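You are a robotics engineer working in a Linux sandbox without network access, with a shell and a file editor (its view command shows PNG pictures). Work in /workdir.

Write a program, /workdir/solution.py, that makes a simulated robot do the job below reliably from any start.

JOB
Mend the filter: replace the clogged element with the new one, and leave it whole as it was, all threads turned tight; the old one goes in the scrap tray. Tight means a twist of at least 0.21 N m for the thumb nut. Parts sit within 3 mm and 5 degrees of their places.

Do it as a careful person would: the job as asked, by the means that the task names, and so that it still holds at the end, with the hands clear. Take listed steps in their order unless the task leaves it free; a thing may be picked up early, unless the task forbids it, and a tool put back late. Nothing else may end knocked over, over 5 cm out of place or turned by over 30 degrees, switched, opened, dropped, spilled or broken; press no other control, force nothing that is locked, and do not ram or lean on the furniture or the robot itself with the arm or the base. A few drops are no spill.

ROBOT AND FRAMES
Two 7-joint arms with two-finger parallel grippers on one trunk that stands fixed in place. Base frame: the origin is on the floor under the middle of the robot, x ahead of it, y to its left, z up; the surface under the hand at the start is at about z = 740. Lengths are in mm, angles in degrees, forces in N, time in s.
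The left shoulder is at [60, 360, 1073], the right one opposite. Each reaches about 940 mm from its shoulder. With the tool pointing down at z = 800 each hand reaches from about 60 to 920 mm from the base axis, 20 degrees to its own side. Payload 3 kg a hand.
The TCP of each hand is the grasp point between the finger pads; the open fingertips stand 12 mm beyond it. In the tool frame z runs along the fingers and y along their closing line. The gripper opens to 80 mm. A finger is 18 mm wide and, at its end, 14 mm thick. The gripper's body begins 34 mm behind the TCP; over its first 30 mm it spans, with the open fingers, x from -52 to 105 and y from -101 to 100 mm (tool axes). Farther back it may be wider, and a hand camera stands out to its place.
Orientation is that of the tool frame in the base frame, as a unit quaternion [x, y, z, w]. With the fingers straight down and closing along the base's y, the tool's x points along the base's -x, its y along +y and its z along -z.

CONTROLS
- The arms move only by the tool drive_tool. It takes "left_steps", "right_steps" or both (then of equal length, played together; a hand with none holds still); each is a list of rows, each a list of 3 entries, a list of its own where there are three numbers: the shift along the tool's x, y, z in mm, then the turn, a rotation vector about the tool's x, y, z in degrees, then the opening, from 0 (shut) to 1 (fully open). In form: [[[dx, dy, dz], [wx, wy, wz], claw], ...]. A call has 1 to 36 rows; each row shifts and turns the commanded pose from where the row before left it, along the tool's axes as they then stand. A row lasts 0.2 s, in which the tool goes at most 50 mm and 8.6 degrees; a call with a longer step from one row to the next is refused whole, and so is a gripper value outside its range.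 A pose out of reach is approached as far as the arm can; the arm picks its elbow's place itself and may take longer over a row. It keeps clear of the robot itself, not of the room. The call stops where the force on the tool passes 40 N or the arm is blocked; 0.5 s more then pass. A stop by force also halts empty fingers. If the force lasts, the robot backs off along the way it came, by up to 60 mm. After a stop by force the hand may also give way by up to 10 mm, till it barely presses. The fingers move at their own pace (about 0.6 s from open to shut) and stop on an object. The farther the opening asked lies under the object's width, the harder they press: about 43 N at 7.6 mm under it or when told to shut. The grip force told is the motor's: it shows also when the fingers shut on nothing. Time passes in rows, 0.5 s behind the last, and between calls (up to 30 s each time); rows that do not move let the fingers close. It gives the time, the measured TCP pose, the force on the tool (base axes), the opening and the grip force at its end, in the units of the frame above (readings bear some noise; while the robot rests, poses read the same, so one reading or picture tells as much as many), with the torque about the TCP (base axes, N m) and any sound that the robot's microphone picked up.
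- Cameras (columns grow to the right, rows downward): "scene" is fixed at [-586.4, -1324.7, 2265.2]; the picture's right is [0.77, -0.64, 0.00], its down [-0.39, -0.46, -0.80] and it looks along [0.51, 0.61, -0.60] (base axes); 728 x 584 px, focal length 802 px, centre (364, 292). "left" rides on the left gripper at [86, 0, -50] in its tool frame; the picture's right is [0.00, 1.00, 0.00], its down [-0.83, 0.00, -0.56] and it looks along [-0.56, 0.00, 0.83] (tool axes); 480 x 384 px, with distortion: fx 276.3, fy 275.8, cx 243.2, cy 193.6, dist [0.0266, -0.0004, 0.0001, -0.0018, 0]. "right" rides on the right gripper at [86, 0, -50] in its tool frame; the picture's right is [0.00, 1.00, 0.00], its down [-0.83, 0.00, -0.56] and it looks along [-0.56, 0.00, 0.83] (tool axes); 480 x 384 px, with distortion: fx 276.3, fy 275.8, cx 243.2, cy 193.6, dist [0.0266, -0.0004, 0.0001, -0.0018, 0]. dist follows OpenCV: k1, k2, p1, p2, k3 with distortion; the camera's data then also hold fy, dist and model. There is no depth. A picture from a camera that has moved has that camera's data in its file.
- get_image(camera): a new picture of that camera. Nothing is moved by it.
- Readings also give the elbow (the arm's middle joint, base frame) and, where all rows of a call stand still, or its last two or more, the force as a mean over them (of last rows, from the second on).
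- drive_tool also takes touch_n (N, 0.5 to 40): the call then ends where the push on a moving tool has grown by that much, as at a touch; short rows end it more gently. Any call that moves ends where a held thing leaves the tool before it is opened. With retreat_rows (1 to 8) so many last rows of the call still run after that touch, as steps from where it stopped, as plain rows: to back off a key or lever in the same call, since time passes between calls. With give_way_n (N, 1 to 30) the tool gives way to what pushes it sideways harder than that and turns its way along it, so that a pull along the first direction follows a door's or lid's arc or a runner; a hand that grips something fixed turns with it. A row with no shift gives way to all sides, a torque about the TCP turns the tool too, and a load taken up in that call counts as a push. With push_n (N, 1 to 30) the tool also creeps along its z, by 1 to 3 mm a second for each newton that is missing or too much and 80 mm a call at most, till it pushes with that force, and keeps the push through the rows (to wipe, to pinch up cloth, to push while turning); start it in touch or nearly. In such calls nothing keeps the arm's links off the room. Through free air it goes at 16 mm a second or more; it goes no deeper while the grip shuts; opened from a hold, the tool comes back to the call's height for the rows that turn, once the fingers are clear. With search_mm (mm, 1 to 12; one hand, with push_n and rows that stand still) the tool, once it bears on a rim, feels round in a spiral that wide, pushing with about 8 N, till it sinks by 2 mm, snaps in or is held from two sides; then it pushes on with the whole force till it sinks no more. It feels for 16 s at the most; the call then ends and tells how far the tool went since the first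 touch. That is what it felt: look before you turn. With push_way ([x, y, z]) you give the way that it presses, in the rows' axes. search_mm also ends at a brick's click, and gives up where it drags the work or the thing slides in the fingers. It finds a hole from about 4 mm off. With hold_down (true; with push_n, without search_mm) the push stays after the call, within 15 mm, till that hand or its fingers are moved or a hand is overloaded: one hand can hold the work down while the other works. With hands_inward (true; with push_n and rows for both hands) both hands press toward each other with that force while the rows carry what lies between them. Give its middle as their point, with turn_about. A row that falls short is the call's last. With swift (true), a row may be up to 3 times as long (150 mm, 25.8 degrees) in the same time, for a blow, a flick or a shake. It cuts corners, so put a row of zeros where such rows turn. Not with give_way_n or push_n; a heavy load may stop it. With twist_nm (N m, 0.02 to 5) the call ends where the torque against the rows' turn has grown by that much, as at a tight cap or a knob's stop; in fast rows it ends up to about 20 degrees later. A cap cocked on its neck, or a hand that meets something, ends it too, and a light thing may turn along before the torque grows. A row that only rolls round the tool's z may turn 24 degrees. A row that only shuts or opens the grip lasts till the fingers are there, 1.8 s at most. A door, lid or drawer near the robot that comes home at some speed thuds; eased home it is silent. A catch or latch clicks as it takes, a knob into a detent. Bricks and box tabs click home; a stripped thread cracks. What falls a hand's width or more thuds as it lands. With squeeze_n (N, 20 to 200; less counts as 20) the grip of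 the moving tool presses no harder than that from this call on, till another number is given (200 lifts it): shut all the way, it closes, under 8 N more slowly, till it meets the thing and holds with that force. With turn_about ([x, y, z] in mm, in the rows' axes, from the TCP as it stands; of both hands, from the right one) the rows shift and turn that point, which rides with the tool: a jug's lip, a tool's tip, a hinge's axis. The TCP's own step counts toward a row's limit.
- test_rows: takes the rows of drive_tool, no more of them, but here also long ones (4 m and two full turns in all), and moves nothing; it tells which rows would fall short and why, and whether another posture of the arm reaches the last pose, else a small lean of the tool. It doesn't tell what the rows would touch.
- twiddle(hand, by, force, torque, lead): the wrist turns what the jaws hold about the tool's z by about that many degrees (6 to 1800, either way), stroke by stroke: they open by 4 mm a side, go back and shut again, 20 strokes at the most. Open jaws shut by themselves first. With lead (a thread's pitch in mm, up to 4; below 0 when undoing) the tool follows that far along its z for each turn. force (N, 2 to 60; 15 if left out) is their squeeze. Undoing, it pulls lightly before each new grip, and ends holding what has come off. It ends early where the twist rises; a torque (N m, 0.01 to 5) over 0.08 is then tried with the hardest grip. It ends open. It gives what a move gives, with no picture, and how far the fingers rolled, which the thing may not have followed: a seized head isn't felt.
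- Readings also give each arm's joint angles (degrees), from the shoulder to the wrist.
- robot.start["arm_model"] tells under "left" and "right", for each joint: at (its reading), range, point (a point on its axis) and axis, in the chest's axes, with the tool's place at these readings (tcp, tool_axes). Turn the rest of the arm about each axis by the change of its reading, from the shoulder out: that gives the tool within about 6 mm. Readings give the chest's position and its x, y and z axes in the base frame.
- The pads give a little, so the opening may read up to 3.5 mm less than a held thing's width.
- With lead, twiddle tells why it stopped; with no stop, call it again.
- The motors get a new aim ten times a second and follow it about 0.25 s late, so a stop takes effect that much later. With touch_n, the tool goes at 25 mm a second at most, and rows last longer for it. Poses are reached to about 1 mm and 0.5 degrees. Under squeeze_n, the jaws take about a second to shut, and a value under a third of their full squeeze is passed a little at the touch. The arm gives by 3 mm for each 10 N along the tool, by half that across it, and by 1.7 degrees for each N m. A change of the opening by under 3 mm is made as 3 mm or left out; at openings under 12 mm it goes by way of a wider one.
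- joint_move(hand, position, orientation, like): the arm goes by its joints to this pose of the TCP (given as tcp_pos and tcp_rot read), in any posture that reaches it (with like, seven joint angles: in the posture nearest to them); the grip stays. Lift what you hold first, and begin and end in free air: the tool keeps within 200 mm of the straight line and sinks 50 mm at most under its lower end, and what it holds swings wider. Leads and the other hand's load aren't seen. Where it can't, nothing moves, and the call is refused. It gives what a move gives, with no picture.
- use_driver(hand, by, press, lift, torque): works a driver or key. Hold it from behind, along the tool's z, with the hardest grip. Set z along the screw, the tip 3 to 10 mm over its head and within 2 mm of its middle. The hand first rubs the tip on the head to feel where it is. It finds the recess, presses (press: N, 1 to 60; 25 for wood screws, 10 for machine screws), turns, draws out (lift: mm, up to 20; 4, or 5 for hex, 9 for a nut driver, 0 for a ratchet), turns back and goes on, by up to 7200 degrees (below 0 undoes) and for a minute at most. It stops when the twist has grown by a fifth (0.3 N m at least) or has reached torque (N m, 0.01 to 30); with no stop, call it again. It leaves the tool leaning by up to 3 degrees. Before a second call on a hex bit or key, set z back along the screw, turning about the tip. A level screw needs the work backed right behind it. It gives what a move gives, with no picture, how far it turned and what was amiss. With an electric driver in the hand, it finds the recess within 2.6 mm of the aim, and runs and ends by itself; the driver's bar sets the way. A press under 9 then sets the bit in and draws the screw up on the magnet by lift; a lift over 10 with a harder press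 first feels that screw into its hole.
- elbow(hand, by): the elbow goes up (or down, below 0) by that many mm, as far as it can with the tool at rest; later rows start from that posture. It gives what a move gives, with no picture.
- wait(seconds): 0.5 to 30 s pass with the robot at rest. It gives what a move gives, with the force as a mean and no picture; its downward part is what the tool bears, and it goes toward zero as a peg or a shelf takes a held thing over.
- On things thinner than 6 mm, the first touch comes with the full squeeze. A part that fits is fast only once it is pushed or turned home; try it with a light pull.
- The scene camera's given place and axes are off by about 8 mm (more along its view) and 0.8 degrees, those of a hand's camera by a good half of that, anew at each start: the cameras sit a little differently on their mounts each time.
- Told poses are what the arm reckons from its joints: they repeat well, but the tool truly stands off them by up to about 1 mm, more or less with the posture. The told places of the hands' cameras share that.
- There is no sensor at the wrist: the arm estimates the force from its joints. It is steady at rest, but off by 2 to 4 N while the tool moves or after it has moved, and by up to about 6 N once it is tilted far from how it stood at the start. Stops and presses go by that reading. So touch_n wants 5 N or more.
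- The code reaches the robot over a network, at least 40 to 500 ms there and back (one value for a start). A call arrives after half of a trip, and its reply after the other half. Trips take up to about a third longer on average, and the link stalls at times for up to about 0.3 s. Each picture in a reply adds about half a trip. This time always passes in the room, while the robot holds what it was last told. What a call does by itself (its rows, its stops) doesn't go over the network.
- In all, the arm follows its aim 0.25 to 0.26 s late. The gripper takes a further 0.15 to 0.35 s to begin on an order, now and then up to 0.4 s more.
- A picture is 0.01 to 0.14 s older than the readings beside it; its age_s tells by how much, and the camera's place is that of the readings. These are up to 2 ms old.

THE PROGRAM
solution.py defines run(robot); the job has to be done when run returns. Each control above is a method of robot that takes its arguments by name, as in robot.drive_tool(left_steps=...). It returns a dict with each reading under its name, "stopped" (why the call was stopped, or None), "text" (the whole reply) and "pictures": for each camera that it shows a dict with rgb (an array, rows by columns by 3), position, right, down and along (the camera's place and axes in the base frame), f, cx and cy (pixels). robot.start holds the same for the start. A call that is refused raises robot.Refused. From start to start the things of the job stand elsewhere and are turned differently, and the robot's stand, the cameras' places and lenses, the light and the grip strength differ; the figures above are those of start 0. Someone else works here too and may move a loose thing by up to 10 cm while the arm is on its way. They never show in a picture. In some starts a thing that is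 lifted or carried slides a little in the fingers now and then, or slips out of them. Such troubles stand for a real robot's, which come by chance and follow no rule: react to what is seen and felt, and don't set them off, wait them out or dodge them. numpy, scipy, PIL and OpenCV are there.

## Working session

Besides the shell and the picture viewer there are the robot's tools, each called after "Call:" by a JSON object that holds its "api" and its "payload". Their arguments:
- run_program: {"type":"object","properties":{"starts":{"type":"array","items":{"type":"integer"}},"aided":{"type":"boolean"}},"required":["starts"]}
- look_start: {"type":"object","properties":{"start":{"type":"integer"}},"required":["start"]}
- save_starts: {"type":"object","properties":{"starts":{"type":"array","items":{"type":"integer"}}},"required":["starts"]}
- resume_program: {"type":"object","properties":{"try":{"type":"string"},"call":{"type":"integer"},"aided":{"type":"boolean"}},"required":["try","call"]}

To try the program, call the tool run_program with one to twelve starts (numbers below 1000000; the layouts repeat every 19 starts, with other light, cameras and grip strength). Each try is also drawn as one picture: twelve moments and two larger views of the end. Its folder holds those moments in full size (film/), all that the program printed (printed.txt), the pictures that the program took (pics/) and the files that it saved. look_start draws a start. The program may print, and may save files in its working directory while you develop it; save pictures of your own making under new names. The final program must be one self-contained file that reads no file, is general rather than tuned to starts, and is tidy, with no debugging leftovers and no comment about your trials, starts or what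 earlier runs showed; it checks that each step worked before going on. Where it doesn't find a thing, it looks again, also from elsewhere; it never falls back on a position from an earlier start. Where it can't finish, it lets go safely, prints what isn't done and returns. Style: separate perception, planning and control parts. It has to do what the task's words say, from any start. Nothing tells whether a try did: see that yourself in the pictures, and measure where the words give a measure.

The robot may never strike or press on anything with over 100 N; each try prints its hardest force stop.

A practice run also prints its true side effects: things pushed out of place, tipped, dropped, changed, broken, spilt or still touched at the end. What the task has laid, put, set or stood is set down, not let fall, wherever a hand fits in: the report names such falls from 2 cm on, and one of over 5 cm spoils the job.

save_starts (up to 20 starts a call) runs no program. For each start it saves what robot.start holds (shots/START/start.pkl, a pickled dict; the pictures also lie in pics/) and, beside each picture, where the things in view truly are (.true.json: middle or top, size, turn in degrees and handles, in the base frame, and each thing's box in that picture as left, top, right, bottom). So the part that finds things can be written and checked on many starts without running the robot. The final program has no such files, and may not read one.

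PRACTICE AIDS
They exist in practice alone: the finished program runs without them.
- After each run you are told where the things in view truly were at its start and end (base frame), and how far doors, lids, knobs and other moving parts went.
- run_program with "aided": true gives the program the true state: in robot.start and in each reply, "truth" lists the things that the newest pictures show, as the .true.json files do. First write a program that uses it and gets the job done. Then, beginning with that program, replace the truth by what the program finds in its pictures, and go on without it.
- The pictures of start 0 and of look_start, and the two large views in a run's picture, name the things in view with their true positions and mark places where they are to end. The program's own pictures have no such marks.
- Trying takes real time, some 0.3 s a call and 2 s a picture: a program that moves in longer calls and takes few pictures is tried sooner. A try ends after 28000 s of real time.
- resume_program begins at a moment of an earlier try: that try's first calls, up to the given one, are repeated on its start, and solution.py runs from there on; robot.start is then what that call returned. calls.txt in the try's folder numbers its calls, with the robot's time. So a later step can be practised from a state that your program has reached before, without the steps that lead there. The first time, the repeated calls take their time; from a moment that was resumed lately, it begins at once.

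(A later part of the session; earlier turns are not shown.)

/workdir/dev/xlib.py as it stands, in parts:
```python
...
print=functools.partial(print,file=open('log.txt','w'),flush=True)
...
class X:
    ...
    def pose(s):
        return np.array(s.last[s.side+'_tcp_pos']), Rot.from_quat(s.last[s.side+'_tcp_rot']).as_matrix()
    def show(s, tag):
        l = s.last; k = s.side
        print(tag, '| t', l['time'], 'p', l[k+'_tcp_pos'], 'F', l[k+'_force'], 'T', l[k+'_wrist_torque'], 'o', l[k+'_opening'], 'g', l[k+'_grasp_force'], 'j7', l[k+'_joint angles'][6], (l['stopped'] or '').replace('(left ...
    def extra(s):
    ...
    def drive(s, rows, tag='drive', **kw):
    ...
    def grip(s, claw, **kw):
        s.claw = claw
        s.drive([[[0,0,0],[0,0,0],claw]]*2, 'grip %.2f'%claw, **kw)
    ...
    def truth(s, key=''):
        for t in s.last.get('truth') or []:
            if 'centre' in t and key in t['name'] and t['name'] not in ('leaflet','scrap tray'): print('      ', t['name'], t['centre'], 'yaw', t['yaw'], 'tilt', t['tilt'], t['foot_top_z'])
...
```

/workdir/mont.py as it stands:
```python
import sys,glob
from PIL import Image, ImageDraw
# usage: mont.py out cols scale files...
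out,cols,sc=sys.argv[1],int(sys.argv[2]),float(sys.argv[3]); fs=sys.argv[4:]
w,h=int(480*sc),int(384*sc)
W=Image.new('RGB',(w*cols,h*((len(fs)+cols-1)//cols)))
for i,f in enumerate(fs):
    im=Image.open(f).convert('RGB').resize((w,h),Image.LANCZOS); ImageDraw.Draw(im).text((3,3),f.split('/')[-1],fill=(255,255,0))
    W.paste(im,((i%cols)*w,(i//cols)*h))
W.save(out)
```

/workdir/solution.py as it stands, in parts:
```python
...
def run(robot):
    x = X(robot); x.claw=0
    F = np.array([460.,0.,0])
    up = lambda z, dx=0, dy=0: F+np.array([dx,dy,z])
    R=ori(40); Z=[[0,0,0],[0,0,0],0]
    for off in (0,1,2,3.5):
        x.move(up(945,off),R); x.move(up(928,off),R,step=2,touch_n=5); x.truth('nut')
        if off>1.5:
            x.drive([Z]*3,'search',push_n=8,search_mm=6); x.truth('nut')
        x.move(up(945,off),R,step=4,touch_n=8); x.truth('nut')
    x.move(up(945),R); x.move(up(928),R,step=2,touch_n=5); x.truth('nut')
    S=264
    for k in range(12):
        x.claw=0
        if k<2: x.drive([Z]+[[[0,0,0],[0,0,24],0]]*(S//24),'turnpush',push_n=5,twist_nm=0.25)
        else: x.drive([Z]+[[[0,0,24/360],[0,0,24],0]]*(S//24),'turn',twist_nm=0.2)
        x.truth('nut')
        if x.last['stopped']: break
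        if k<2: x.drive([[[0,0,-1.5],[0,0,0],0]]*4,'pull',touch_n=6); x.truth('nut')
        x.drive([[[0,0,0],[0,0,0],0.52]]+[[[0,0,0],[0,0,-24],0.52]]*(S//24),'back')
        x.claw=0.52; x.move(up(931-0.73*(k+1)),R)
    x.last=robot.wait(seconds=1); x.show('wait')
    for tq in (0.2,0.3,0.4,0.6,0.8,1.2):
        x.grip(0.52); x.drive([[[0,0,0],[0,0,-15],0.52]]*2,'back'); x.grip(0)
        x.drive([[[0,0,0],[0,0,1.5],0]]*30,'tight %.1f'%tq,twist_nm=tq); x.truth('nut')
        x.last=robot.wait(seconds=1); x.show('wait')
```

View /workdir/start0/pics/000_scene.png

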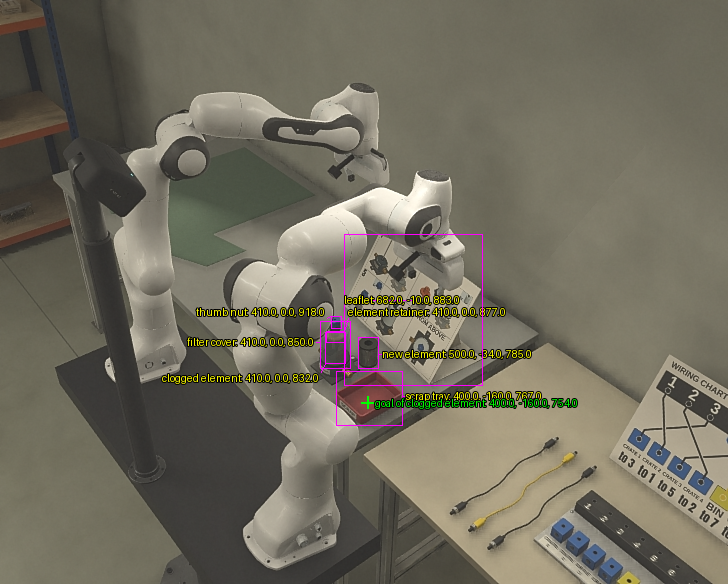

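```bash
cd /workdir; cat runs/012_start10/log.txt | cut -c1-230 | tail -50; ls runs/012_start10; cat runs/012_start10/calls.txt | tail -30; python -c "
import json;d=json.load(open('shots/0/pics/000_scene.true.json'));print(json.dumps(d)[:3000])"
```

```text
       thumb nut [460.0, 0.0, 924.0] yaw -146.0 tilt 0 [916.0, 932.0]
pull | t 126.1 p [460.9, -0.5, 933.7] F [1.9, -3.2, 0.8] T [-0.1, 0.37, -0.3] o 29.9 g 35.6 j7 -177.5 stopped in row 4 TOUCH
       thumb nut [460.0, 0.0, 924.0] yaw -146.0 tilt 0 [916.0, 932.0]
back | t 129.6 p [460.4, 1.2, 933.6] F [0.0, 0.8, -0.2] T [0.04, 0.2, -0.13] o 41.9 g 0.0 j7 83.2 
move ->[460.     0.   930.27] | t 130.7 p [459.5, 1.0, 930.8] F [1.2, -0.6, 0.6] T [0.07, 0.34, -0.18] o 41.9 g 0.0 j7 83.2 
turnpush | t 137.3 p [460.0, 0.3, 929.7] F [0.3, 0.2, 5.4] T [-0.04, 0.48, -0.26] o 30.4 g 35.0 j7 -176.1 
       thumb nut [460.0, 0.0, 923.0] yaw -51.0 tilt 0 [915.0, 931.0]
pull | t 139.0 p [460.0, 0.3, 929.7] F [1.6, -1.3, -0.9] T [-0.06, 0.39, -0.22] o 30.4 g 35.0 j7 -176.2 stopped in row 4 TOUCH
       thumb nut [460.0, 0.0, 923.0] yaw -51.0 tilt 0 [915.0, 931.0]
back | t 142.4 p [459.9, 0.7, 929.8] F [0.3, -0.3, 0.3] T [0.09, 0.01, -0.18] o 41.6 g 0.2 j7 84.1 
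move ->[460.     0.   929.54] | t 143.3 p [459.4, 1.3, 929.6] F [0.6, -0.3, -0.9] T [0.15, 0.13, -0.21] o 41.6 g 0.1 j7 83.6 
turn | t 146.6 p [460.0, -0.0, 929.4] F [1.1, 0.3, -0.2] T [-0.02, 0.26, -0.12] o 30.8 g 34.8 j7 -64.7 stopped in row 8 (left hand): the torque grew by the amount asked; the commanded pose is now the measured one
       thumb nut [460.0, 0.0, 923.0] yaw 158.0 tilt 0 [915.0, 931.0]
wait | t 148.3 p [460.0, -0.0, 929.4] F [0.9, 0.8, -0.4] T [-0.01, 0.27, -0.11] o 30.8 g 35.2 j7 -64.8 
grip 0.52 | t 149.8 p [460.0, -0.0, 929.4] F [0.7, 0.9, -0.5] T [-0.02, 0.25, -0.15] o 41.8 g 0.1 j7 -64.8 
back | t 150.8 p [460.2, 0.2, 929.4] F [1.1, -1.4, -0.8] T [0.15, 0.34, -0.23] o 41.8 g 0.0 j7 -35.3 
grip 0.00 | t 152.6 p [460.2, 0.1, 929.3] F [1.5, 0.1, 0.0] T [0.0, 0.32, -0.21] o 30.8 g 35.3 j7 -35.5 
tight 0.2 | t 159.0 p [460.1, 0.1, 929.3] F [0.4, 0.7, -0.1] T [0.09, 0.23, 0.01] o 30.8 g 34.8 j7 -58.4 stopped in row 17 (left hand): the torque grew by the amount asked; the commanded pose is now the measured one
       thumb nut [460.0, 0.0, 923.0] yaw 134.0 tilt 0 [915.0, 931.0]
wait | t 160.7 p [460.1, 0.1, 929.3] F [0.4, 0.6, -0.1] T [0.09, 0.22, 0.01] o 30.8 g 34.5 j7 -58.4 
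grip 0.52 | t 161.9 p [460.1, 0.1, 929.3] F [0.3, 0.5, -0.1] T [0.1, 0.22, 0.03] o 41.8 g 0.0 j7 -58.4 
back | t 163.1 p [460.3, 0.3, 929.3] F [0.7, 0.6, 0.7] T [0.0, 0.11, -0.19] o 41.8 g 0.0 j7 -28.9 
grip 0.00 | t 164.5 p [460.2, 0.3, 929.3] F [-1.0, -0.2, 0.9] T [0.07, 0.05, -0.14] o 30.8 g 35.1 j7 -29.1 
tight 0.3 | t 171.6 p [460.2, 0.3, 929.1] F [-0.6, -0.2, 0.7] T [0.03, 0.0, -0.13] o 30.8 g 34.8 j7 -73.0 
       thumb nut [460.0, 0.0, 922.0] yaw 90.0 tilt 0 [914.0, 930.0]
wait | t 173.3 p [460.2, 0.3, 929.1] F [-0.8, -0.4, 0.6] T [0.03, -0.01, -0.14] o 30.8 g 34.7 j7 -73.0 
grip 0.52 | t 174.8 p [460.1, 0.3, 929.1] F [-0.9, -0.5, 0.6] T [0.02, 0.0, -0.17] o 41.8 g 0.0 j7 -73.0 
back | t 175.9 p [460.0, 0.1, 929.2] F [0.9, 0.0, 0.3] T [-0.02, 0.31, -0.29] o 41.8 g 0.1 j7 -43.2 
grip 0.00 | t 177.9 p [460.1, -0.0, 929.1] F [2.3, 0.3, 0.8] T [0.01, 0.5, -0.28] o 30.8 g 34.6 j7 -43.5 
tight 0.4 | t 186.5 p [459.9, 0.1, 929.0] F [0.2, 1.2, -0.3] T [-0.15, 0.14, -0.27] o 30.8 g 35.2 j7 -87.6 
       thumb nut [460.0, 0.0, 922.0] yaw 44.0 tilt 0 [914.0, 930.0]
wait | t 188.2 p [459.9, 0.1, 929.0] F [0.1, 1.1, -0.5] T [-0.14, 0.15, -0.27] o 30.8 g 34.9 j7 -87.6 
grip 0.52 | t 189.7 p [459.9, -0.0, 929.0] F [0.1, 1.0, -0.5] T [-0.15, 0.14, -0.28] o 41.8 g 0.0 j7 -87.6 
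back | t 190.8 p [459.8, -0.0, 928.9] F [-0.1, 0.6, 0.7] T [0.03, 0.18, 0.04] o 41.8 g 0.1 j7 -58.2 
grip 0.00 | t 192.8 p [460.0, -0.0, 928.9] F [1.4, 0.7, 0.6] T [0.0, 0.31, 0.05] o 30.8 g 35.8 j7 -58.4 
tight 0.6 | t 199.5 p [460.0, -0.1, 928.9] F [2.8, 0.3, 0.5] T [0.05, 0.31, -0.05] o 30.8 g 35.0 j7 -102.4 
       thumb nut [460.0, 0.0, 922.0] yaw -1.0 tilt 0 [914.0, 930.0]
wait | t 201.2 p [460.0, 0.0, 928.9] F [2.7, 0.1, 0.5] T [0.06, 0.31, -0.06] o 30.8 g 34.6 j7 -102.4 
grip 0.52 | t 202.6 p [460.0, -0.1, 928.9] F [2.6, -0.1, 0.4] T [0.07, 0.31, -0.08] o 41.8 g 0.1 j7 -102.4 
back | t 203.7 p [460.1, 0.2, 929.1] F [-0.6, -0.6, 0.4] T [0.1, 0.07, -0.15] o 41.8 g 0.1 j7 -73.0 
grip 0.00 | t 205.7 p [460.2, 0.1, 929.0] F [-0.7, 0.4, 0.4] T [0.0, 0.05, -0.15] o 30.8 g 34.6 j7 -73.2 
tight 0.8 | t 213.1 p [460.2, 0.1, 928.9] F [1.0, -0.9, -1.1] T [0.03, 0.3, -0.18] o 30.8 g 34.6 j7 -116.9 
       thumb nut [460.0, 0.0, 922.0] yaw -46.0 tilt 0 [914.0, 930.0]
wait | t 214.8 p [460.2, 0.1, 928.9] F [0.9, -1.0, -1.2] T [0.03, 0.3, -0.18] o 30.8 g 34.7 j7 -116.9 
grip 0.52 | t 217.0 p [460.3, -0.1, 929.3] F [0.4, 0.2, -1.1] T [-0.1, 0.3, -0.25] o 41.8 g 0.0 j7 -116.9 
back | t 218.1 p [460.5, 0.0, 929.0] F [-0.3, 1.2, 0.2] T [-0.14, 0.29, -0.1] o 41.8 g 0.0 j7 -87.2 
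grip 0.00 | t 220.0 p [460.3, 0.3, 929.0] F [0.7, 1.0, 0.2] T [-0.14, 0.38, -0.11] o 30.8 g 34.9 j7 -87.4 
tight 1.2 | t 226.7 p [460.3, 0.2, 928.9] F [0.5, -0.2, 0.6] T [0.06, 0.3, -0.05] o 30.8 g 34.4 j7 -131.4 
       thumb nut [460.0, 0.0, 922.0] yaw -91.0 tilt 0 [914.0, 930.0]
wait | t 228.4 p [460.3, 0.2, 928.9] F [0.4, -0.3, 0.5] T [0.07, 0.28, -0.06] o 30.8 g 34.2 j7 -131.4 
calls.txt
film
film.png
log.txt
printed.txt
solution.py
67 149.8 s drive_tool
68 150.8 s drive_tool
69 152.6 s drive_tool
70 159.0 s drive_tool
71 160.7 s wait
72 161.9 s drive_tool
73 163.1 s drive_tool
74 164.5 s drive_tool
75 171.6 s drive_tool
76 173.3 s wait
77 174.8 s drive_tool
78 175.9 s drive_tool
79 177.9 s drive_tool
80 186.5 s drive_tool
81 188.2 s wait
82 189.7 s drive_tool
83 190.8 s drive_tool
84 192.8 s drive_tool
85 199.5 s drive_tool
86 201.2 s wait
87 202.6 s drive_tool
88 203.7 s drive_tool
89 205.7 s drive_tool
90 213.1 s drive_tool
91 214.8 s wait
92 217.0 s drive_tool
93 218.1 s drive_tool
94 220.0 s drive_tool
95 226.7 s drive_tool
96 228.4 s wait
{"time_s": 0.0, "things": [{"name": "new element", "centre": [500.0, -34.0, 785.0], "size": [54.0, 54.0, 70.0], "yaw": -78.0, "tilt": 0, "foot_top_z": [750.0, 820.0], "box": [358, 337, 378, 368]}, {"name": "element retainer", "centre": [410.0, 0.0, 877.0], "size": [46.0, 46.0, 21.0], "yaw": -90.0, "tilt": 0, "foot_top_z": [867.0, 888.0], "box": [326, 331, 344, 342]}, {"name": "filter cover", "centre": [410.0, 0.0, 850.0], "size": [81.0, 81.0, 121.0], "yaw": -90.0, "tilt": 0, "foot_top_z": [790.0, 910.0], "box": [320, 321, 350, 368]}, {"name": "thumb nut", "centre": [410.0, 0.0, 918.0], "size": [32.0, 32.0, 16.0], "yaw": -90.0, "tilt": 0, "foot_top_z": [910.0, 926.0], "box": [331, 316, 341, 328]}, {"name": "clogged element", "centre":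 [410.0, 0.0, 832.0], "size": [54.0, 54.0, 70.0], "yaw": -90.0, "tilt": 0, "foot_top_z": [797.0, 867.0], "box": [325, 332, 345, 363]}, {"name": "scrap tray", "top": [400.0, -160.0, 754.0], "size": [100.0, 130.0], "yaw": -90.0}, {"name": "leaflet", "centre": [682.0, -10.0, 883.0], "size": [420.0, 193.0, 265.0], "yaw": -94.0, "tilt": 0, "foot_top_z": [750.0, 1015.0], "box": [344, 234, 482, 385]}, {"name": "scrap tray", "centre": [400.0, -160.0, 767.0], "size": [110.0, 140.0, 35.0], "yaw": -90.0, "tilt": 0, "foot_top_z": [750.0, 785.0], "box": [336, 371, 402, 425]}]}
```

```bash
cd /workdir; cat > dev/x10.py <<'E'
def run(robot):
    x = X(robot); x.claw=0
    x.grip(0.52)
    for k in range(4):
        x.last=robot.twiddle(hand='left',by=1800,force=20,torque=0.3,lead=1); x.show('twiddle'); x.truth('nut')
        t=x.last['text']
        if 'twist' in t or 'torque' in t.replace('wrist_torque',''): break
    x.cmd=x.pose()
    p,R=x.pose()
    print(x.last['text'])
    for tq in (0.3,0.4,0.5,0.7,1.0,1.5):
        x.grip(0.52); x.last=robot.wait(seconds=1); x.show('wait0'); x.grip(0); x.last=robot.wait(seconds=1); x.show('wait1')
        x.drive([[[0,0,0],[0,0,0.7],0]]*30,'tight %.1f'%tq,twist_nm=tq); x.truth('nut')
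        x.last=robot.wait(seconds=1); x.show('wait2')
E
cat dev/xlib.py dev/x10.py > solution.py
```

```text
(no output)
```

Call:
{"api": "resume_program", "payload": {"try": "012_start10", "call": 96, "aided": true}}

```text
start 10: the program ran to its end; ended at 418 s after 39 calls; force stops 0; side effects: vf nut is still touched; picture: runs/013_start10/film.png
truly, at the start (base frame, mm): new element middle [345.0, 157.0, 785.0], turned -159.0 degrees; element retainer middle [460.0, 0.0, 877.0], turned -90.0 degrees; filter cover middle [460.0, 0.0, 850.0], turned -90.0 degrees; thumb nut middle [460.0, 0.0, 918.0], turned -90.0 degrees; clogged element middle [460.0, 0.0, 832.0], turned -90.0 degrees; scrap tray top [450.0, -160.0, 754.0], turned -90.0 degrees
truly, at the end (base frame, mm): new element middle [345.0, 157.0, 785.0], turned -159.0 degrees; element retainer middle [460.0, 0.0, 877.0], turned -90.0 degrees; filter cover middle [460.0, 0.0, 850.0], turned -90.0 degrees; thumb nut middle [460.0, 0.0, 918.0], turned 89.0 degrees; clogged element middle [460.0, 0.0, 832.0], turned -90.0 degrees; scrap tray top [450.0, -160.0, 754.0], turned -90.0 degrees; scrap tray middle [450.0, -160.0, 767.0], turned -90.0 degrees; leaflet middle [763.0, 39.0, 883.0], turned -97.0 degrees
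```

```bash
cd /workdir; cat runs/013_start10/log.txt | cut -c1-330
```

```text
grip 0.52 | t 229.8 p [460.2, 0.1, 929.0] F [0.3, -0.3, 0.5] T [0.05, 0.3, -0.08] o 41.8 g 0.1 j7 -131.4 
twiddle | t 297.9 p [460.5, -0.1, 926.5] F [-0.1, 0.6, 1.0] T [-0.04, 0.02, -0.37] o 48.1 g 0.1 j7 -189.7  fingers rolled: 960.0 strokes: 6
       thumb nut [460.0, 0.0, 919.0] yaw 28.0 tilt 0 [911.0, 927.0]
twiddle | t 335.3 p [460.2, 0.2, 925.7] F [0.9, 0.6, -0.4] T [0.03, 0.1, -0.2] o 48.2 g 0.1 j7 -68.2 the twist at the wrist rose to the torque asked for fingers rolled: 265.0 strokes: 4
       thumb nut [460.0, 0.0, 918.0] yaw 106.0 tilt 0 [910.0, 926.0]
time: 335.3
left_tcp_pos: [460.2, 0.2, 925.7]
left_tcp_rot: [0.853, 0.521, -0.006, 0.004]
left_force: [0.9, 0.6, -0.4]
left_mean force: [0.7, 0.36, -0.6]
left_wrist_torque: [0.03, 0.1, -0.2]
left_opening: 48.2
left_grasp_force: 0.1
left_joint angles: [5.1, 12.6, 36.8, 129.1, -10.2, 41.0, -68.2]
left_elbow: [188.0, 299.1, 1367.1]
right_tcp_pos: [329.8, -680.4, 1230.0]
right_tcp_rot: [0.423, 0.906, 0.002, 0.0]
right_force: [-0.7, -0.2, -1.9]
right_mean force: [-0.78, -0.34, -1.79]
right_wrist_torque: [0.37, 0.4, -0.23]
right_opening: 79.9
right_grasp_force: 0.1
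right_joint angles: [-21.8, -27.5, -21.9, 120.7, -9.7, 85.2, 9.5]
right_elbow: [-24.0, -359.8, 1388.9]
chest position: [-0.1, 0.1, 1073.1]
chest axes: [[1.0, 0.0, 0.0], [0.0, 1.0, 0.0], [0.0, 0.0, 1.0]]
fingers rolled: 265.0
strokes: 4
stopped: the twist at the wrist rose to the torque asked for
grip 0.52 | t 336.7 p [460.2, 0.2, 925.7] F [0.9, 0.6, -0.5] T [0.04, 0.08, -0.2] o 41.2 g 0.1 j7 -68.2 
wait0 | t 338.4 p [460.2, 0.2, 925.7] F [0.9, 0.6, -0.5] T [0.04, 0.09, -0.19] o 41.2 g 0.0 j7 -68.2 
grip 0.00 | t 339.9 p [460.2, 0.2, 925.7] F [0.1, 2.3, 1.0] T [0.16, 0.46, -0.22] o 30.1 g 35.2 j7 -68.3 
wait1 | t 341.5 p [460.2, 0.2, 925.6] F [1.8, -0.3, -0.4] T [-0.2, -0.28, -0.27] o 30.1 g 35.3 j7 -68.4 
tight 0.3 | t 343.0 p [460.3, 0.2, 925.6] F [0.8, -0.3, -0.9] T [0.04, -0.24, -0.32] o 30.1 g 34.6 j7 -69.2 stopped in row 3 (left hand): the torque grew by the amount asked; the commanded pose is now the measured one
       thumb nut [460.0, 0.0, 918.0] yaw 106.0 tilt 0 [910.0, 926.0]
wait2 | t 344.7 p [460.3, 0.2, 925.5] F [2.0, -0.4, -0.1] T [-0.07, -0.15, -0.34] o 30.1 g 35.0 j7 -69.2 
grip 0.52 | t 346.1 p [460.3, 0.2, 925.5] F [1.9, 0.1, -0.6] T [0.2, 0.26, -0.2] o 41.9 g 0.1 j7 -69.2 
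wait0 | t 347.8 p [460.3, 0.2, 925.5] F [1.9, 0.1, -0.6] T [0.2, 0.26, -0.2] o 41.9 g 0.1 j7 -69.2 
grip 0.00 | t 349.3 p [460.3, 0.2, 925.5] F [3.9, -2.7, -0.3] T [0.24, 0.05, -0.15] o 30.1 g 34.6 j7 -69.3 
wait1 | t 350.9 p [460.3, 0.3, 925.5] F [2.4, -2.7, -0.8] T [0.17, -0.22, -0.22] o 30.1 g 35.1 j7 -69.3 
tight 0.4 | t 355.9 p [460.3, 0.3, 925.2] F [3.8, -1.4, 1.2] T [0.35, 0.28, -0.32] o 30.1 g 35.6 j7 -75.8 stopped in row 12 (left hand): the torque grew by the amount asked; the commanded pose is now the measured one
       thumb nut [460.0, 0.0, 918.0] yaw 101.0 tilt 0 [910.0, 926.0]
wait2 | t 357.6 p [460.2, 0.2, 925.3] F [4.2, -3.1, 0.3] T [0.27, 0.13, -0.2] o 30.1 g 34.9 j7 -75.5 
grip 0.52 | t 358.9 p [460.2, 0.2, 925.3] F [0.6, -0.1, 0.6] T [0.07, 0.04, -0.21] o 41.9 g 0.0 j7 -75.4 
wait0 | t 360.6 p [460.2, 0.2, 925.3] F [0.6, -0.2, 0.6] T [0.08, 0.04, -0.2] o 41.9 g 0.0 j7 -75.4 
grip 0.00 | t 362.4 p [460.2, 0.2, 925.3] F [-1.7, 2.7, 3.7] T [-0.07, 0.14, -0.19] o 30.1 g 35.6 j7 -75.4 
wait1 | t 364.0 p [460.2, 0.2, 925.3] F [0.4, 0.6, 2.2] T [0.47, 0.45, -0.11] o 30.1 g 35.1 j7 -75.3 
tight 0.5 | t 368.3 p [460.3, 0.3, 925.1] F [-1.0, 2.0, 4.3] T [0.15, 0.32, -0.07] o 30.1 g 35.4 j7 -80.4 stopped in row 10 (left hand): the torque grew by the amount asked; the commanded pose is now the measured one
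       thumb nut [460.0, 0.0, 918.0] yaw 97.0 tilt 0 [910.0, 926.0]
wait2 | t 369.9 p [460.3, 0.3, 925.0] F [-0.2, -1.9, -0.1] T [-0.32, -0.46, 0.05] o 30.1 g 34.9 j7 -80.2 
grip 0.52 | t 371.2 p [460.3, 0.3, 925.0] F [-0.5, -0.3, -0.4] T [0.05, -0.13, -0.06] o 41.9 g 0.0 j7 -80.2 
wait0 | t 372.9 p [460.3, 0.3, 925.0] F [-0.6, -0.3, -0.5] T [0.05, -0.13, -0.06] o 41.9 g 0.3 j7 -80.2 
grip 0.00 | t 374.9 p [460.3, 0.3, 925.0] F [1.3, -1.6, -0.4] T [-0.33, -0.34, -0.03] o 30.1 g 35.2 j7 -80.1 
wait1 | t 376.6 p [460.3, 0.3, 924.9] F [2.7, -3.1, -0.1] T [-0.03, -0.18, 0.0] o 30.1 g 34.9 j7 -80.0 
tight 0.7 | t 385.6 p [460.7, 0.6, 924.8] F [0.9, -1.8, 0.0] T [-0.09, 0.3, 0.31] o 30.8 g 34.9 j7 -99.8 
       thumb nut [460.0, 0.0, 918.0] yaw 92.0 tilt 0 [910.0, 926.0]
wait2 | t 387.3 p [460.8, 0.6, 924.8] F [2.2, -1.8, 0.0] T [-0.38, 0.03, -0.08] o 30.8 g 34.9 j7 -100.2 
grip 0.52 | t 389.2 p [460.8, 0.6, 924.8] F [0.8, -1.0, 0.3] T [-0.16, 0.23, -0.02] o 41.8 g 0.0 j7 -100.3 
wait0 | t 390.9 p [460.8, 0.6, 924.8] F [0.8, -1.1, 0.3] T [-0.15, 0.22, -0.01] o 41.8 g 0.0 j7 -100.3 
grip 0.00 | t 392.4 p [460.8, 0.6, 924.8] F [2.6, -3.0, 0.3] T [-0.24, 0.06, -0.11] o 30.8 g 35.0 j7 -100.3 
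wait1 | t 394.0 p [460.8, 0.6, 924.8] F [-0.4, 0.4, 3.1] T [0.16, 0.38, -0.02] o 30.8 g 34.4 j7 -100.3 
tight 1.0 | t 401.9 p [460.7, 0.3, 924.8] F [1.4, -0.9, 0.7] T [0.44, 0.04, 0.46] o 30.2 g 35.0 j7 -119.5 
       thumb nut [460.0, 0.0, 918.0] yaw 89.0 tilt 0 [910.0, 926.0]
wait2 | t 403.6 p [460.7, 0.3, 924.8] F [3.5, -1.9, 0.8] T [-0.03, 0.09, 0.02] o 30.2 g 34.7 j7 -119.8 
grip 0.52 | t 404.8 p [460.4, 0.4, 924.7] F [0.8, -0.1, -1.1] T [0.15, 0.28, -0.08] o 41.2 g 0.0 j7 -120.4 
wait0 | t 406.5 p [460.4, 0.4, 924.7] F [0.8, 0.0, -1.1] T [0.16, 0.27, -0.07] o 41.2 g 0.1 j7 -120.5 
grip 0.00 | t 408.0 p [460.4, 0.2, 924.7] F [1.7, -1.4, -1.0] T [-0.07, 0.32, -0.05] o 30.2 g 34.6 j7 -120.2 
wait1 | t 409.6 p [460.4, 0.2, 924.7] F [0.0, -0.7, 0.4] T [0.57, 0.27, 0.2] o 30.2 g 35.1 j7 -120.1 
tight 1.5 | t 416.3 p [460.5, 0.1, 924.7] F [1.0, -0.8, 1.4] T [0.5, 0.21, -0.24] o 30.2 g 34.9 j7 -140.0 
       thumb nut [460.0, 0.0, 918.0] yaw 89.0 tilt 0 [910.0, 926.0]
wait2 | t 418.0 p [460.5, 0.1, 924.7] F [0.2, -0.3, 2.0] T [0.57, 0.18, -0.38] o 30.2 g 35.0 j7 -140.4 
```

```bash
cd /workdir; for r in 004 005 006 007 008; do echo $r $(ls runs/${r}_start4/pics | wc -l); done; ls runs/010_start4/pics; python mont.py pics/m1.png 4 0.8 $(ls runs/010_start4/pics/*left.png | head -12)
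```

```text
004 22
005 10
006 42
007 30
008 12
000_left.json
000_left.png
000_right.json
000_right.png
000_scene.json
000_scene.png
003_left.json
003_left.png
006_left.json
006_left.png
008_left.json
008_left.png
010_left.json
010_left.png
013_left.json
013_left.png
015_left.json
015_left.png
017_left.json
017_left.png
020_left.json
020_left.png
022_left.json
022_left.png
025_left.json
025_left.png
027_left.json
027_left.png
030_left.json
030_left.png
```

View /workdir/pics/m1.png

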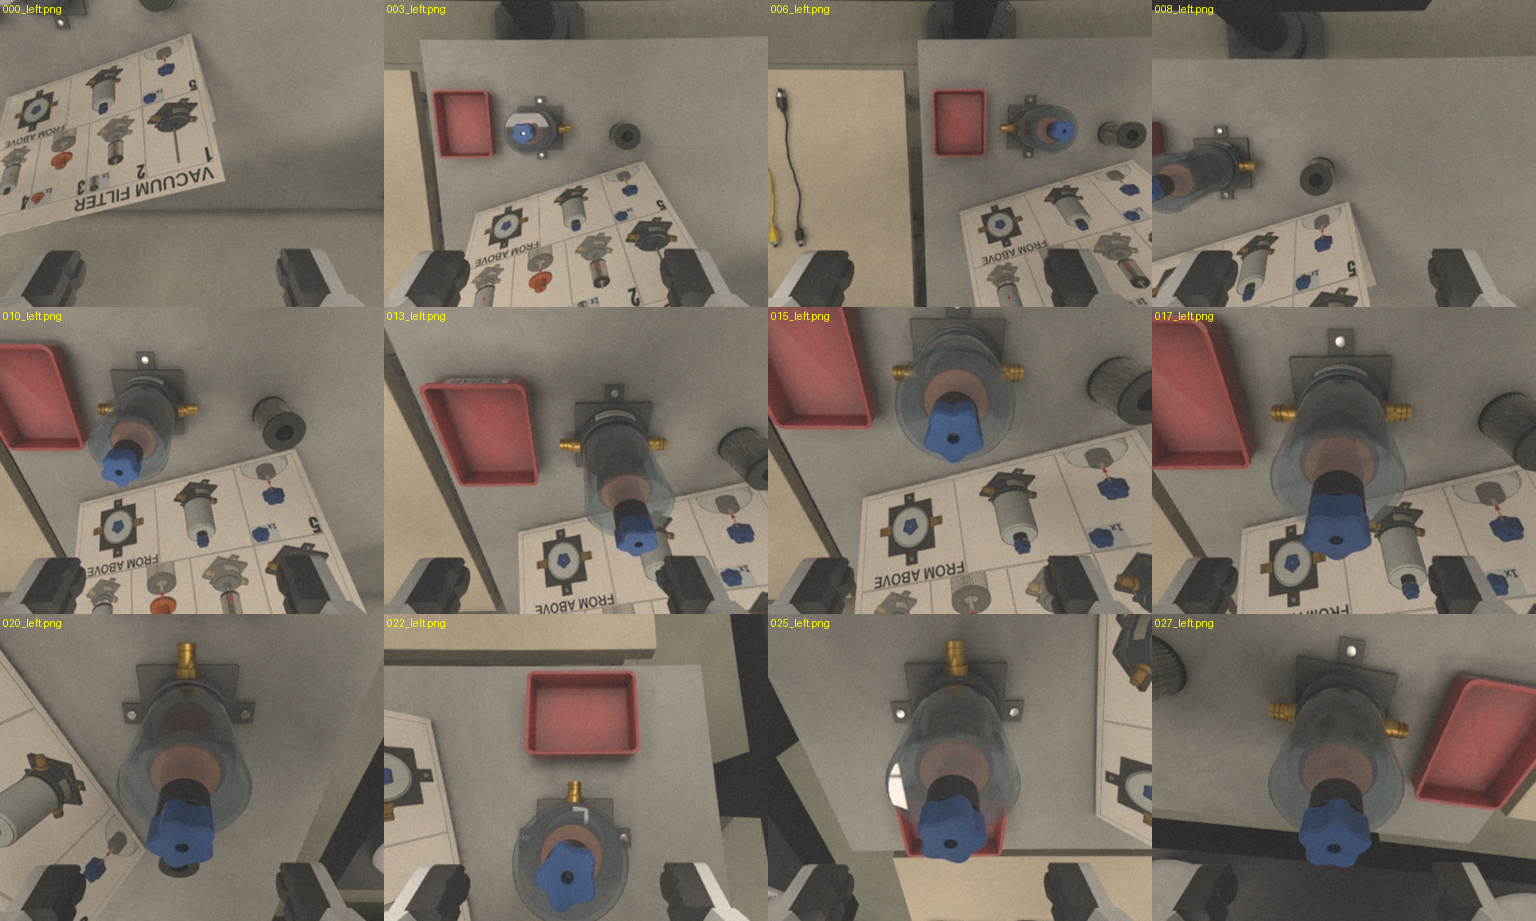

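```bash
cd /workdir; python mont.py pics/m1.png 4 0.8 $(ls runs/005_start4/pics/*left.png runs/006_start4/pics/*left.png | head -16); python mont.py pics/m2.png 4 0.8 $( (ls runs/006_start4/pics/*left.png | tail -6; ls runs/007_start4/pics/*left.png runs/008_start4/pics/*left.png) | head -20)
```

```text
(no output)
```

View /workdir/pics/m1.png

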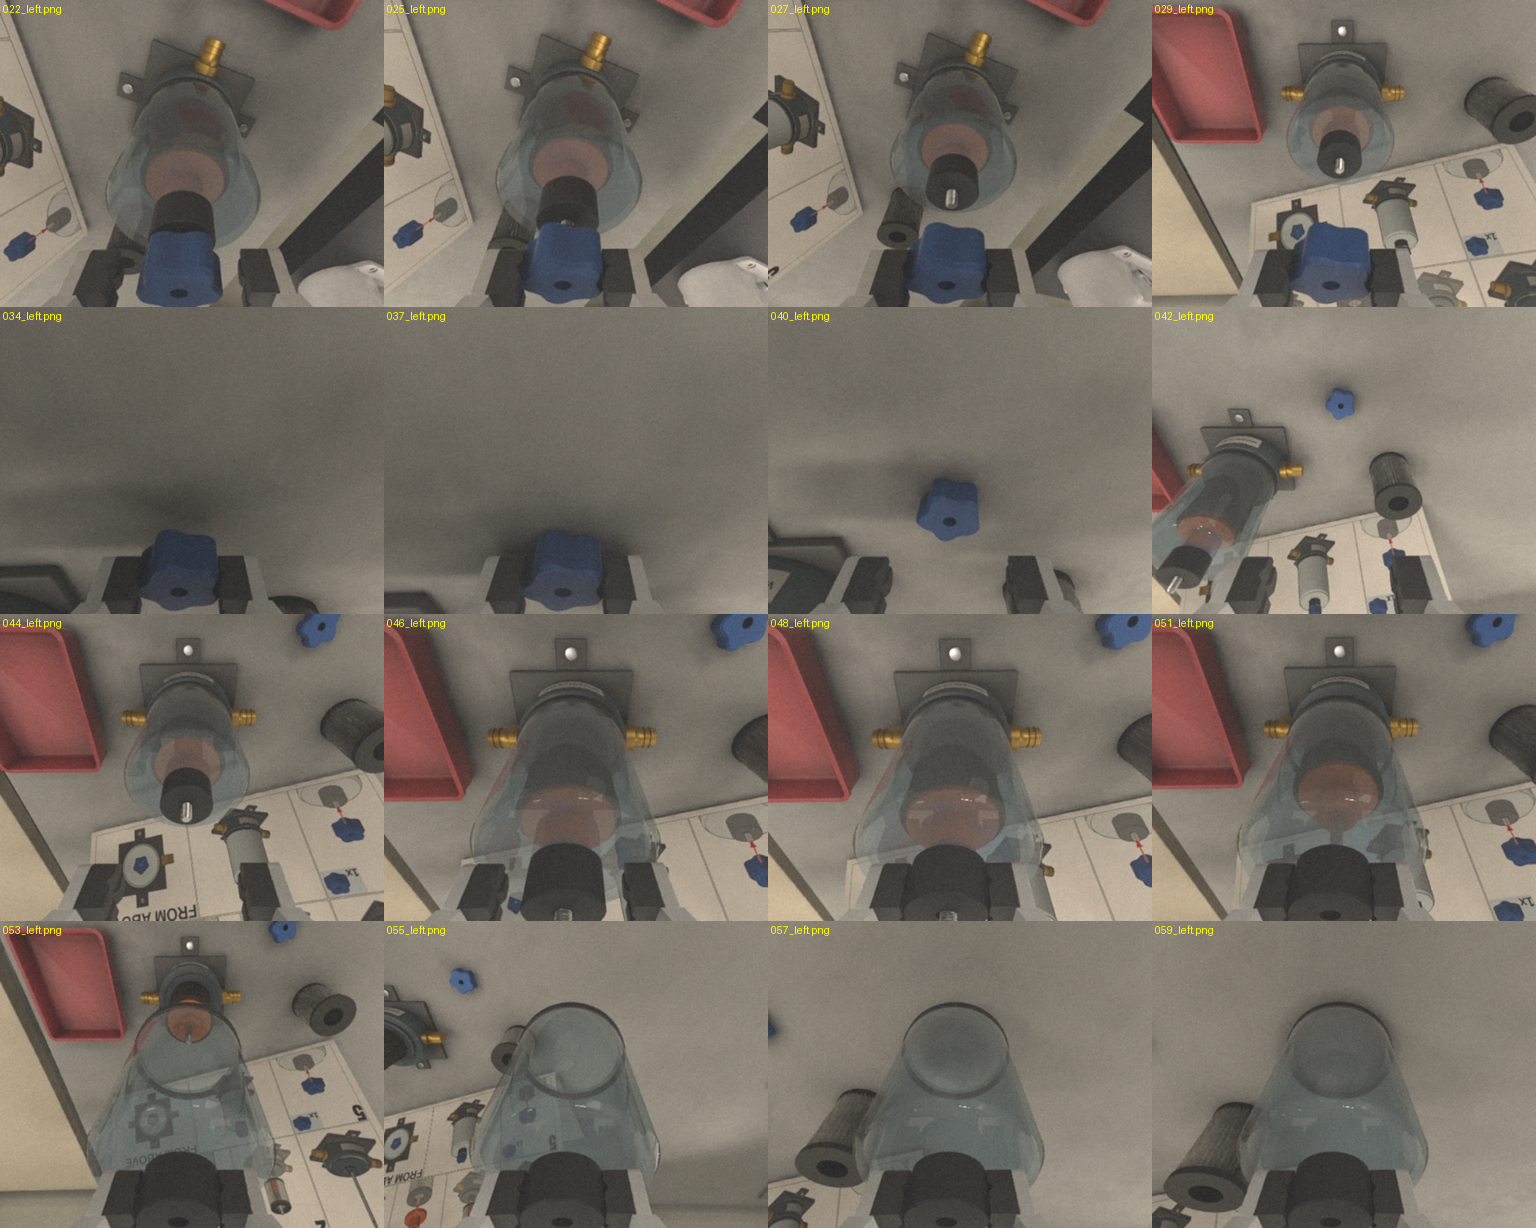

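View /workdir/pics/m2.png

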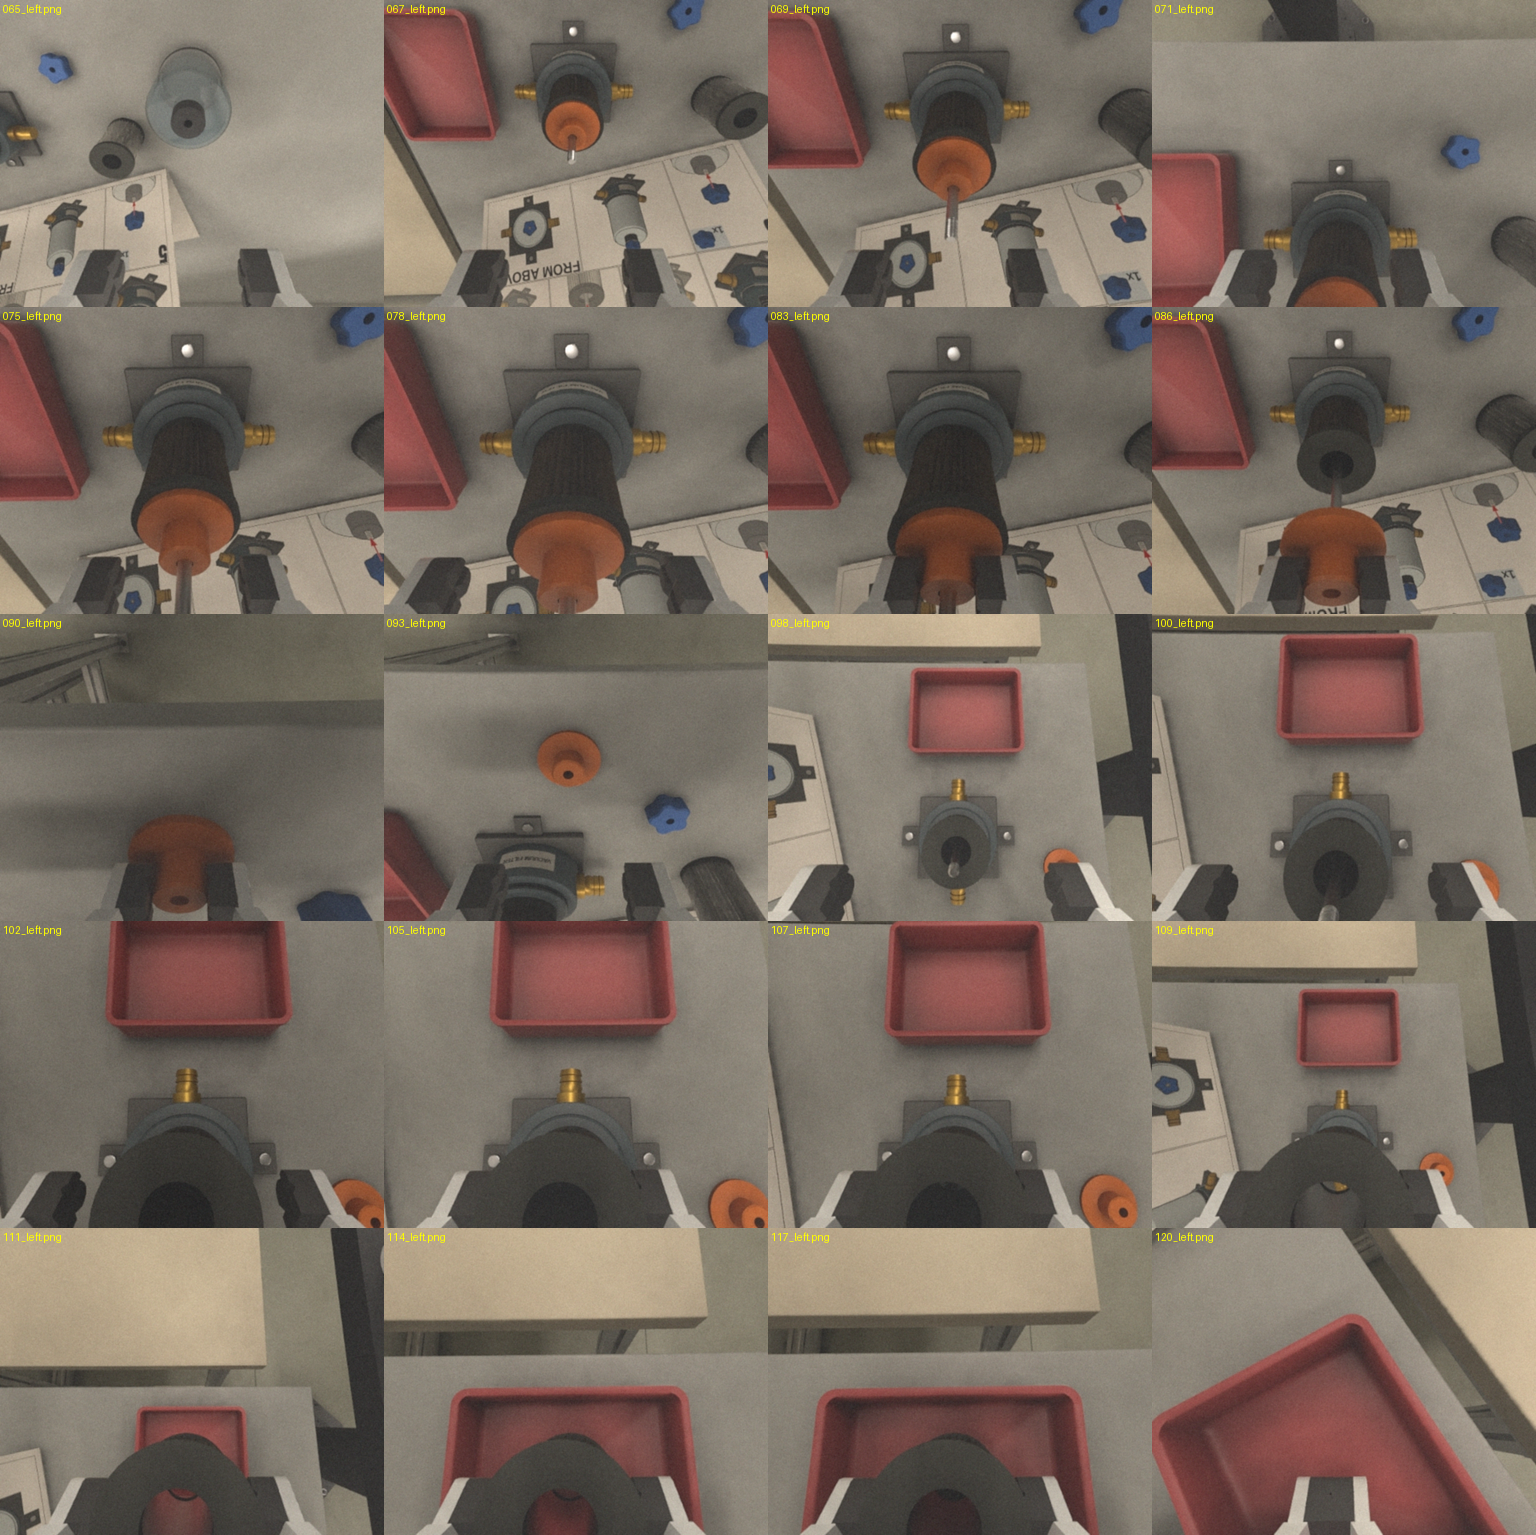

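```bash
cd /workdir; cat > dev/t_col.py <<'E'
import pickle,numpy as np,cv2,glob
from scipy.spatial.transform import Rotation as Rot
np.set_printoptions(precision=2,suppress=True,linewidth=170)
def proj(pic,X):
    C=np.array(pic['position']);Rc=np.array([pic['right'],pic['down'],pic['along']]).T
    c=(np.array(X,float)-C)@Rc; return np.array([pic['f']*c[0]/c[2]+pic['cx'],pic['fy']*c[1]/c[2]+pic['cy']])
def col(pic,uv,r=2):
    u,v=np.round(uv).astype(int)
    if not(r<=u<480-r and r<=v<384-r): return np.full(3,np.nan)
    return np.median(pic['rgb'][v-r:v+r+1,u-r:u+r+1].reshape(-1,3),0)
def f(c,b):
    l=np.log((c+4)/(b+4)); return np.array([l[0]-l[1],l[2]-l[1],l[1]])
for s in (0,4,5,8,12,16,17,18):
    sh=pickle.load(open(f'runs/010_start{s}/shots.pkl','rb')); T={t['name']:t for d in sh for t in d['truth'] if 'centre' in t}
    pic=sh[0]['pictures']['left']; b=np.median(pic['rgb'][:300].reshape(-1,3),0)
    F=np.array(T['thumb nut']['centre']); b2=col(pic,proj(pic,[F[0]-60,F[1]+330,750]),8)
    L=T['leaflet']
    print(s,'bench',b,f(b2,b),'nut',f(col(pic,proj(pic,F+[8,0,8]),1),b),'tray',f(col(pic,proj(pic,T['scrap tray']['centre'])),b),'el',f(col(pic,proj(pic,np.array(T['new element']['centre'])+[20,0,35]),1),b),'leaf',f(col(pic,proj(pic,np.array(L['centre'])+[-60,0,-80]),15),b),'noise',pic['rgb'][150:170,400:420,1].std().round(1))
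    print('    leaflet',np.array(L['centre'])-F,L['yaw'],L['size'])
E
python dev/t_col.py; python mont.py pics/m1.png 4 0.8 $(for s in 0 5 8 12 16 17 18 4; do ls runs/010_start$s/pics/*left.png | sed -n 2,3p; done)
```

```text
0 bench [129. 125. 112.] [-0.01 -0.   -0.02] nut [-0.23  0.38 -0.17] tray [ 0.51  0.04 -0.32] el [-0.02 -0.02 -0.56] leaf [-0.03 -0.   -0.02] noise 2.5
    leaflet [272. -10. -35.] -94.0 [420.0, 193.0, 265.0]
4 bench [137. 129. 118.] [-0.02 -0.01  0.02] nut [-0.24  0.38 -0.18] tray [ 0.44  0.04 -0.26] el [-0.03 -0.   -0.61] leaf [-0.02  0.01 -0.14] noise 2.8
    leaflet [232.  67. -35.] -73.0 [420.0, 193.0, 265.0]
5 bench [130. 134. 126.] [-0.    0.   -0.06] nut [-0.28  0.42 -0.23] tray [ 0.36  0.16 -0.41] el [-0.01 -0.01 -0.57] leaf [-0.02  0.01 -0.12] noise 0.8
    leaflet [212.  50. -35.] -88.0 [420.0, 193.0, 265.0]
8 bench [102.  97.  85.] [-0.02  0.04  0.19] nut [-0.03  0.08 -0.46] tray [ 0.53  0.09 -0.17] el [-0.05  0.05 -0.38] leaf [nan nan nan] noise 1.0
    leaflet [290. 102. -35.] -79.0 [420.0, 193.0, 265.0]
12 bench [100. 105.  96.] [0.   0.06 0.22] nut [-0.27  0.46  0.09] tray [0.   0.07 0.37] el [ 0.01  0.11 -0.76] leaf [nan nan nan] noise 3.2
    leaflet [288.  12. -35.] -106.0 [420.0, 193.0, 265.0]
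16 bench [130. 122. 108.] [-0.01 -0.   -0.02] nut [-0.22  0.4  -0.28] tray [ 0.49  0.02 -0.22] el [ 0.01  0.03 -0.62] leaf [-0.02 -0.   -0.01] noise 2.6
    leaflet [241.  93. -35.] -90.0 [420.0, 193.0, 265.0]
17 bench [124. 120. 111.] [-0.02  0.    0.04] nut [-0.28  0.4  -0.17] tray [ 0.52  0.02 -0.33] el [-0.   -0.01 -0.54] leaf [-0.01 -0.   -0.17] noise 2.4
    leaflet [203.   8. -35.] -82.0 [420.0, 193.0, 265.0]
18 bench [133. 127. 116.] [-0.01 -0.   -0.01] nut [-0.27  0.42 -0.29] tray [ 0.45  0.04 -0.26] el [-0.01 -0.02 -0.51] leaf [ 0.02 -0.02  0.11] noise 1.6
    leaflet [253.  -3. -35.] -101.0 [420.0, 193.0, 265.0]
```

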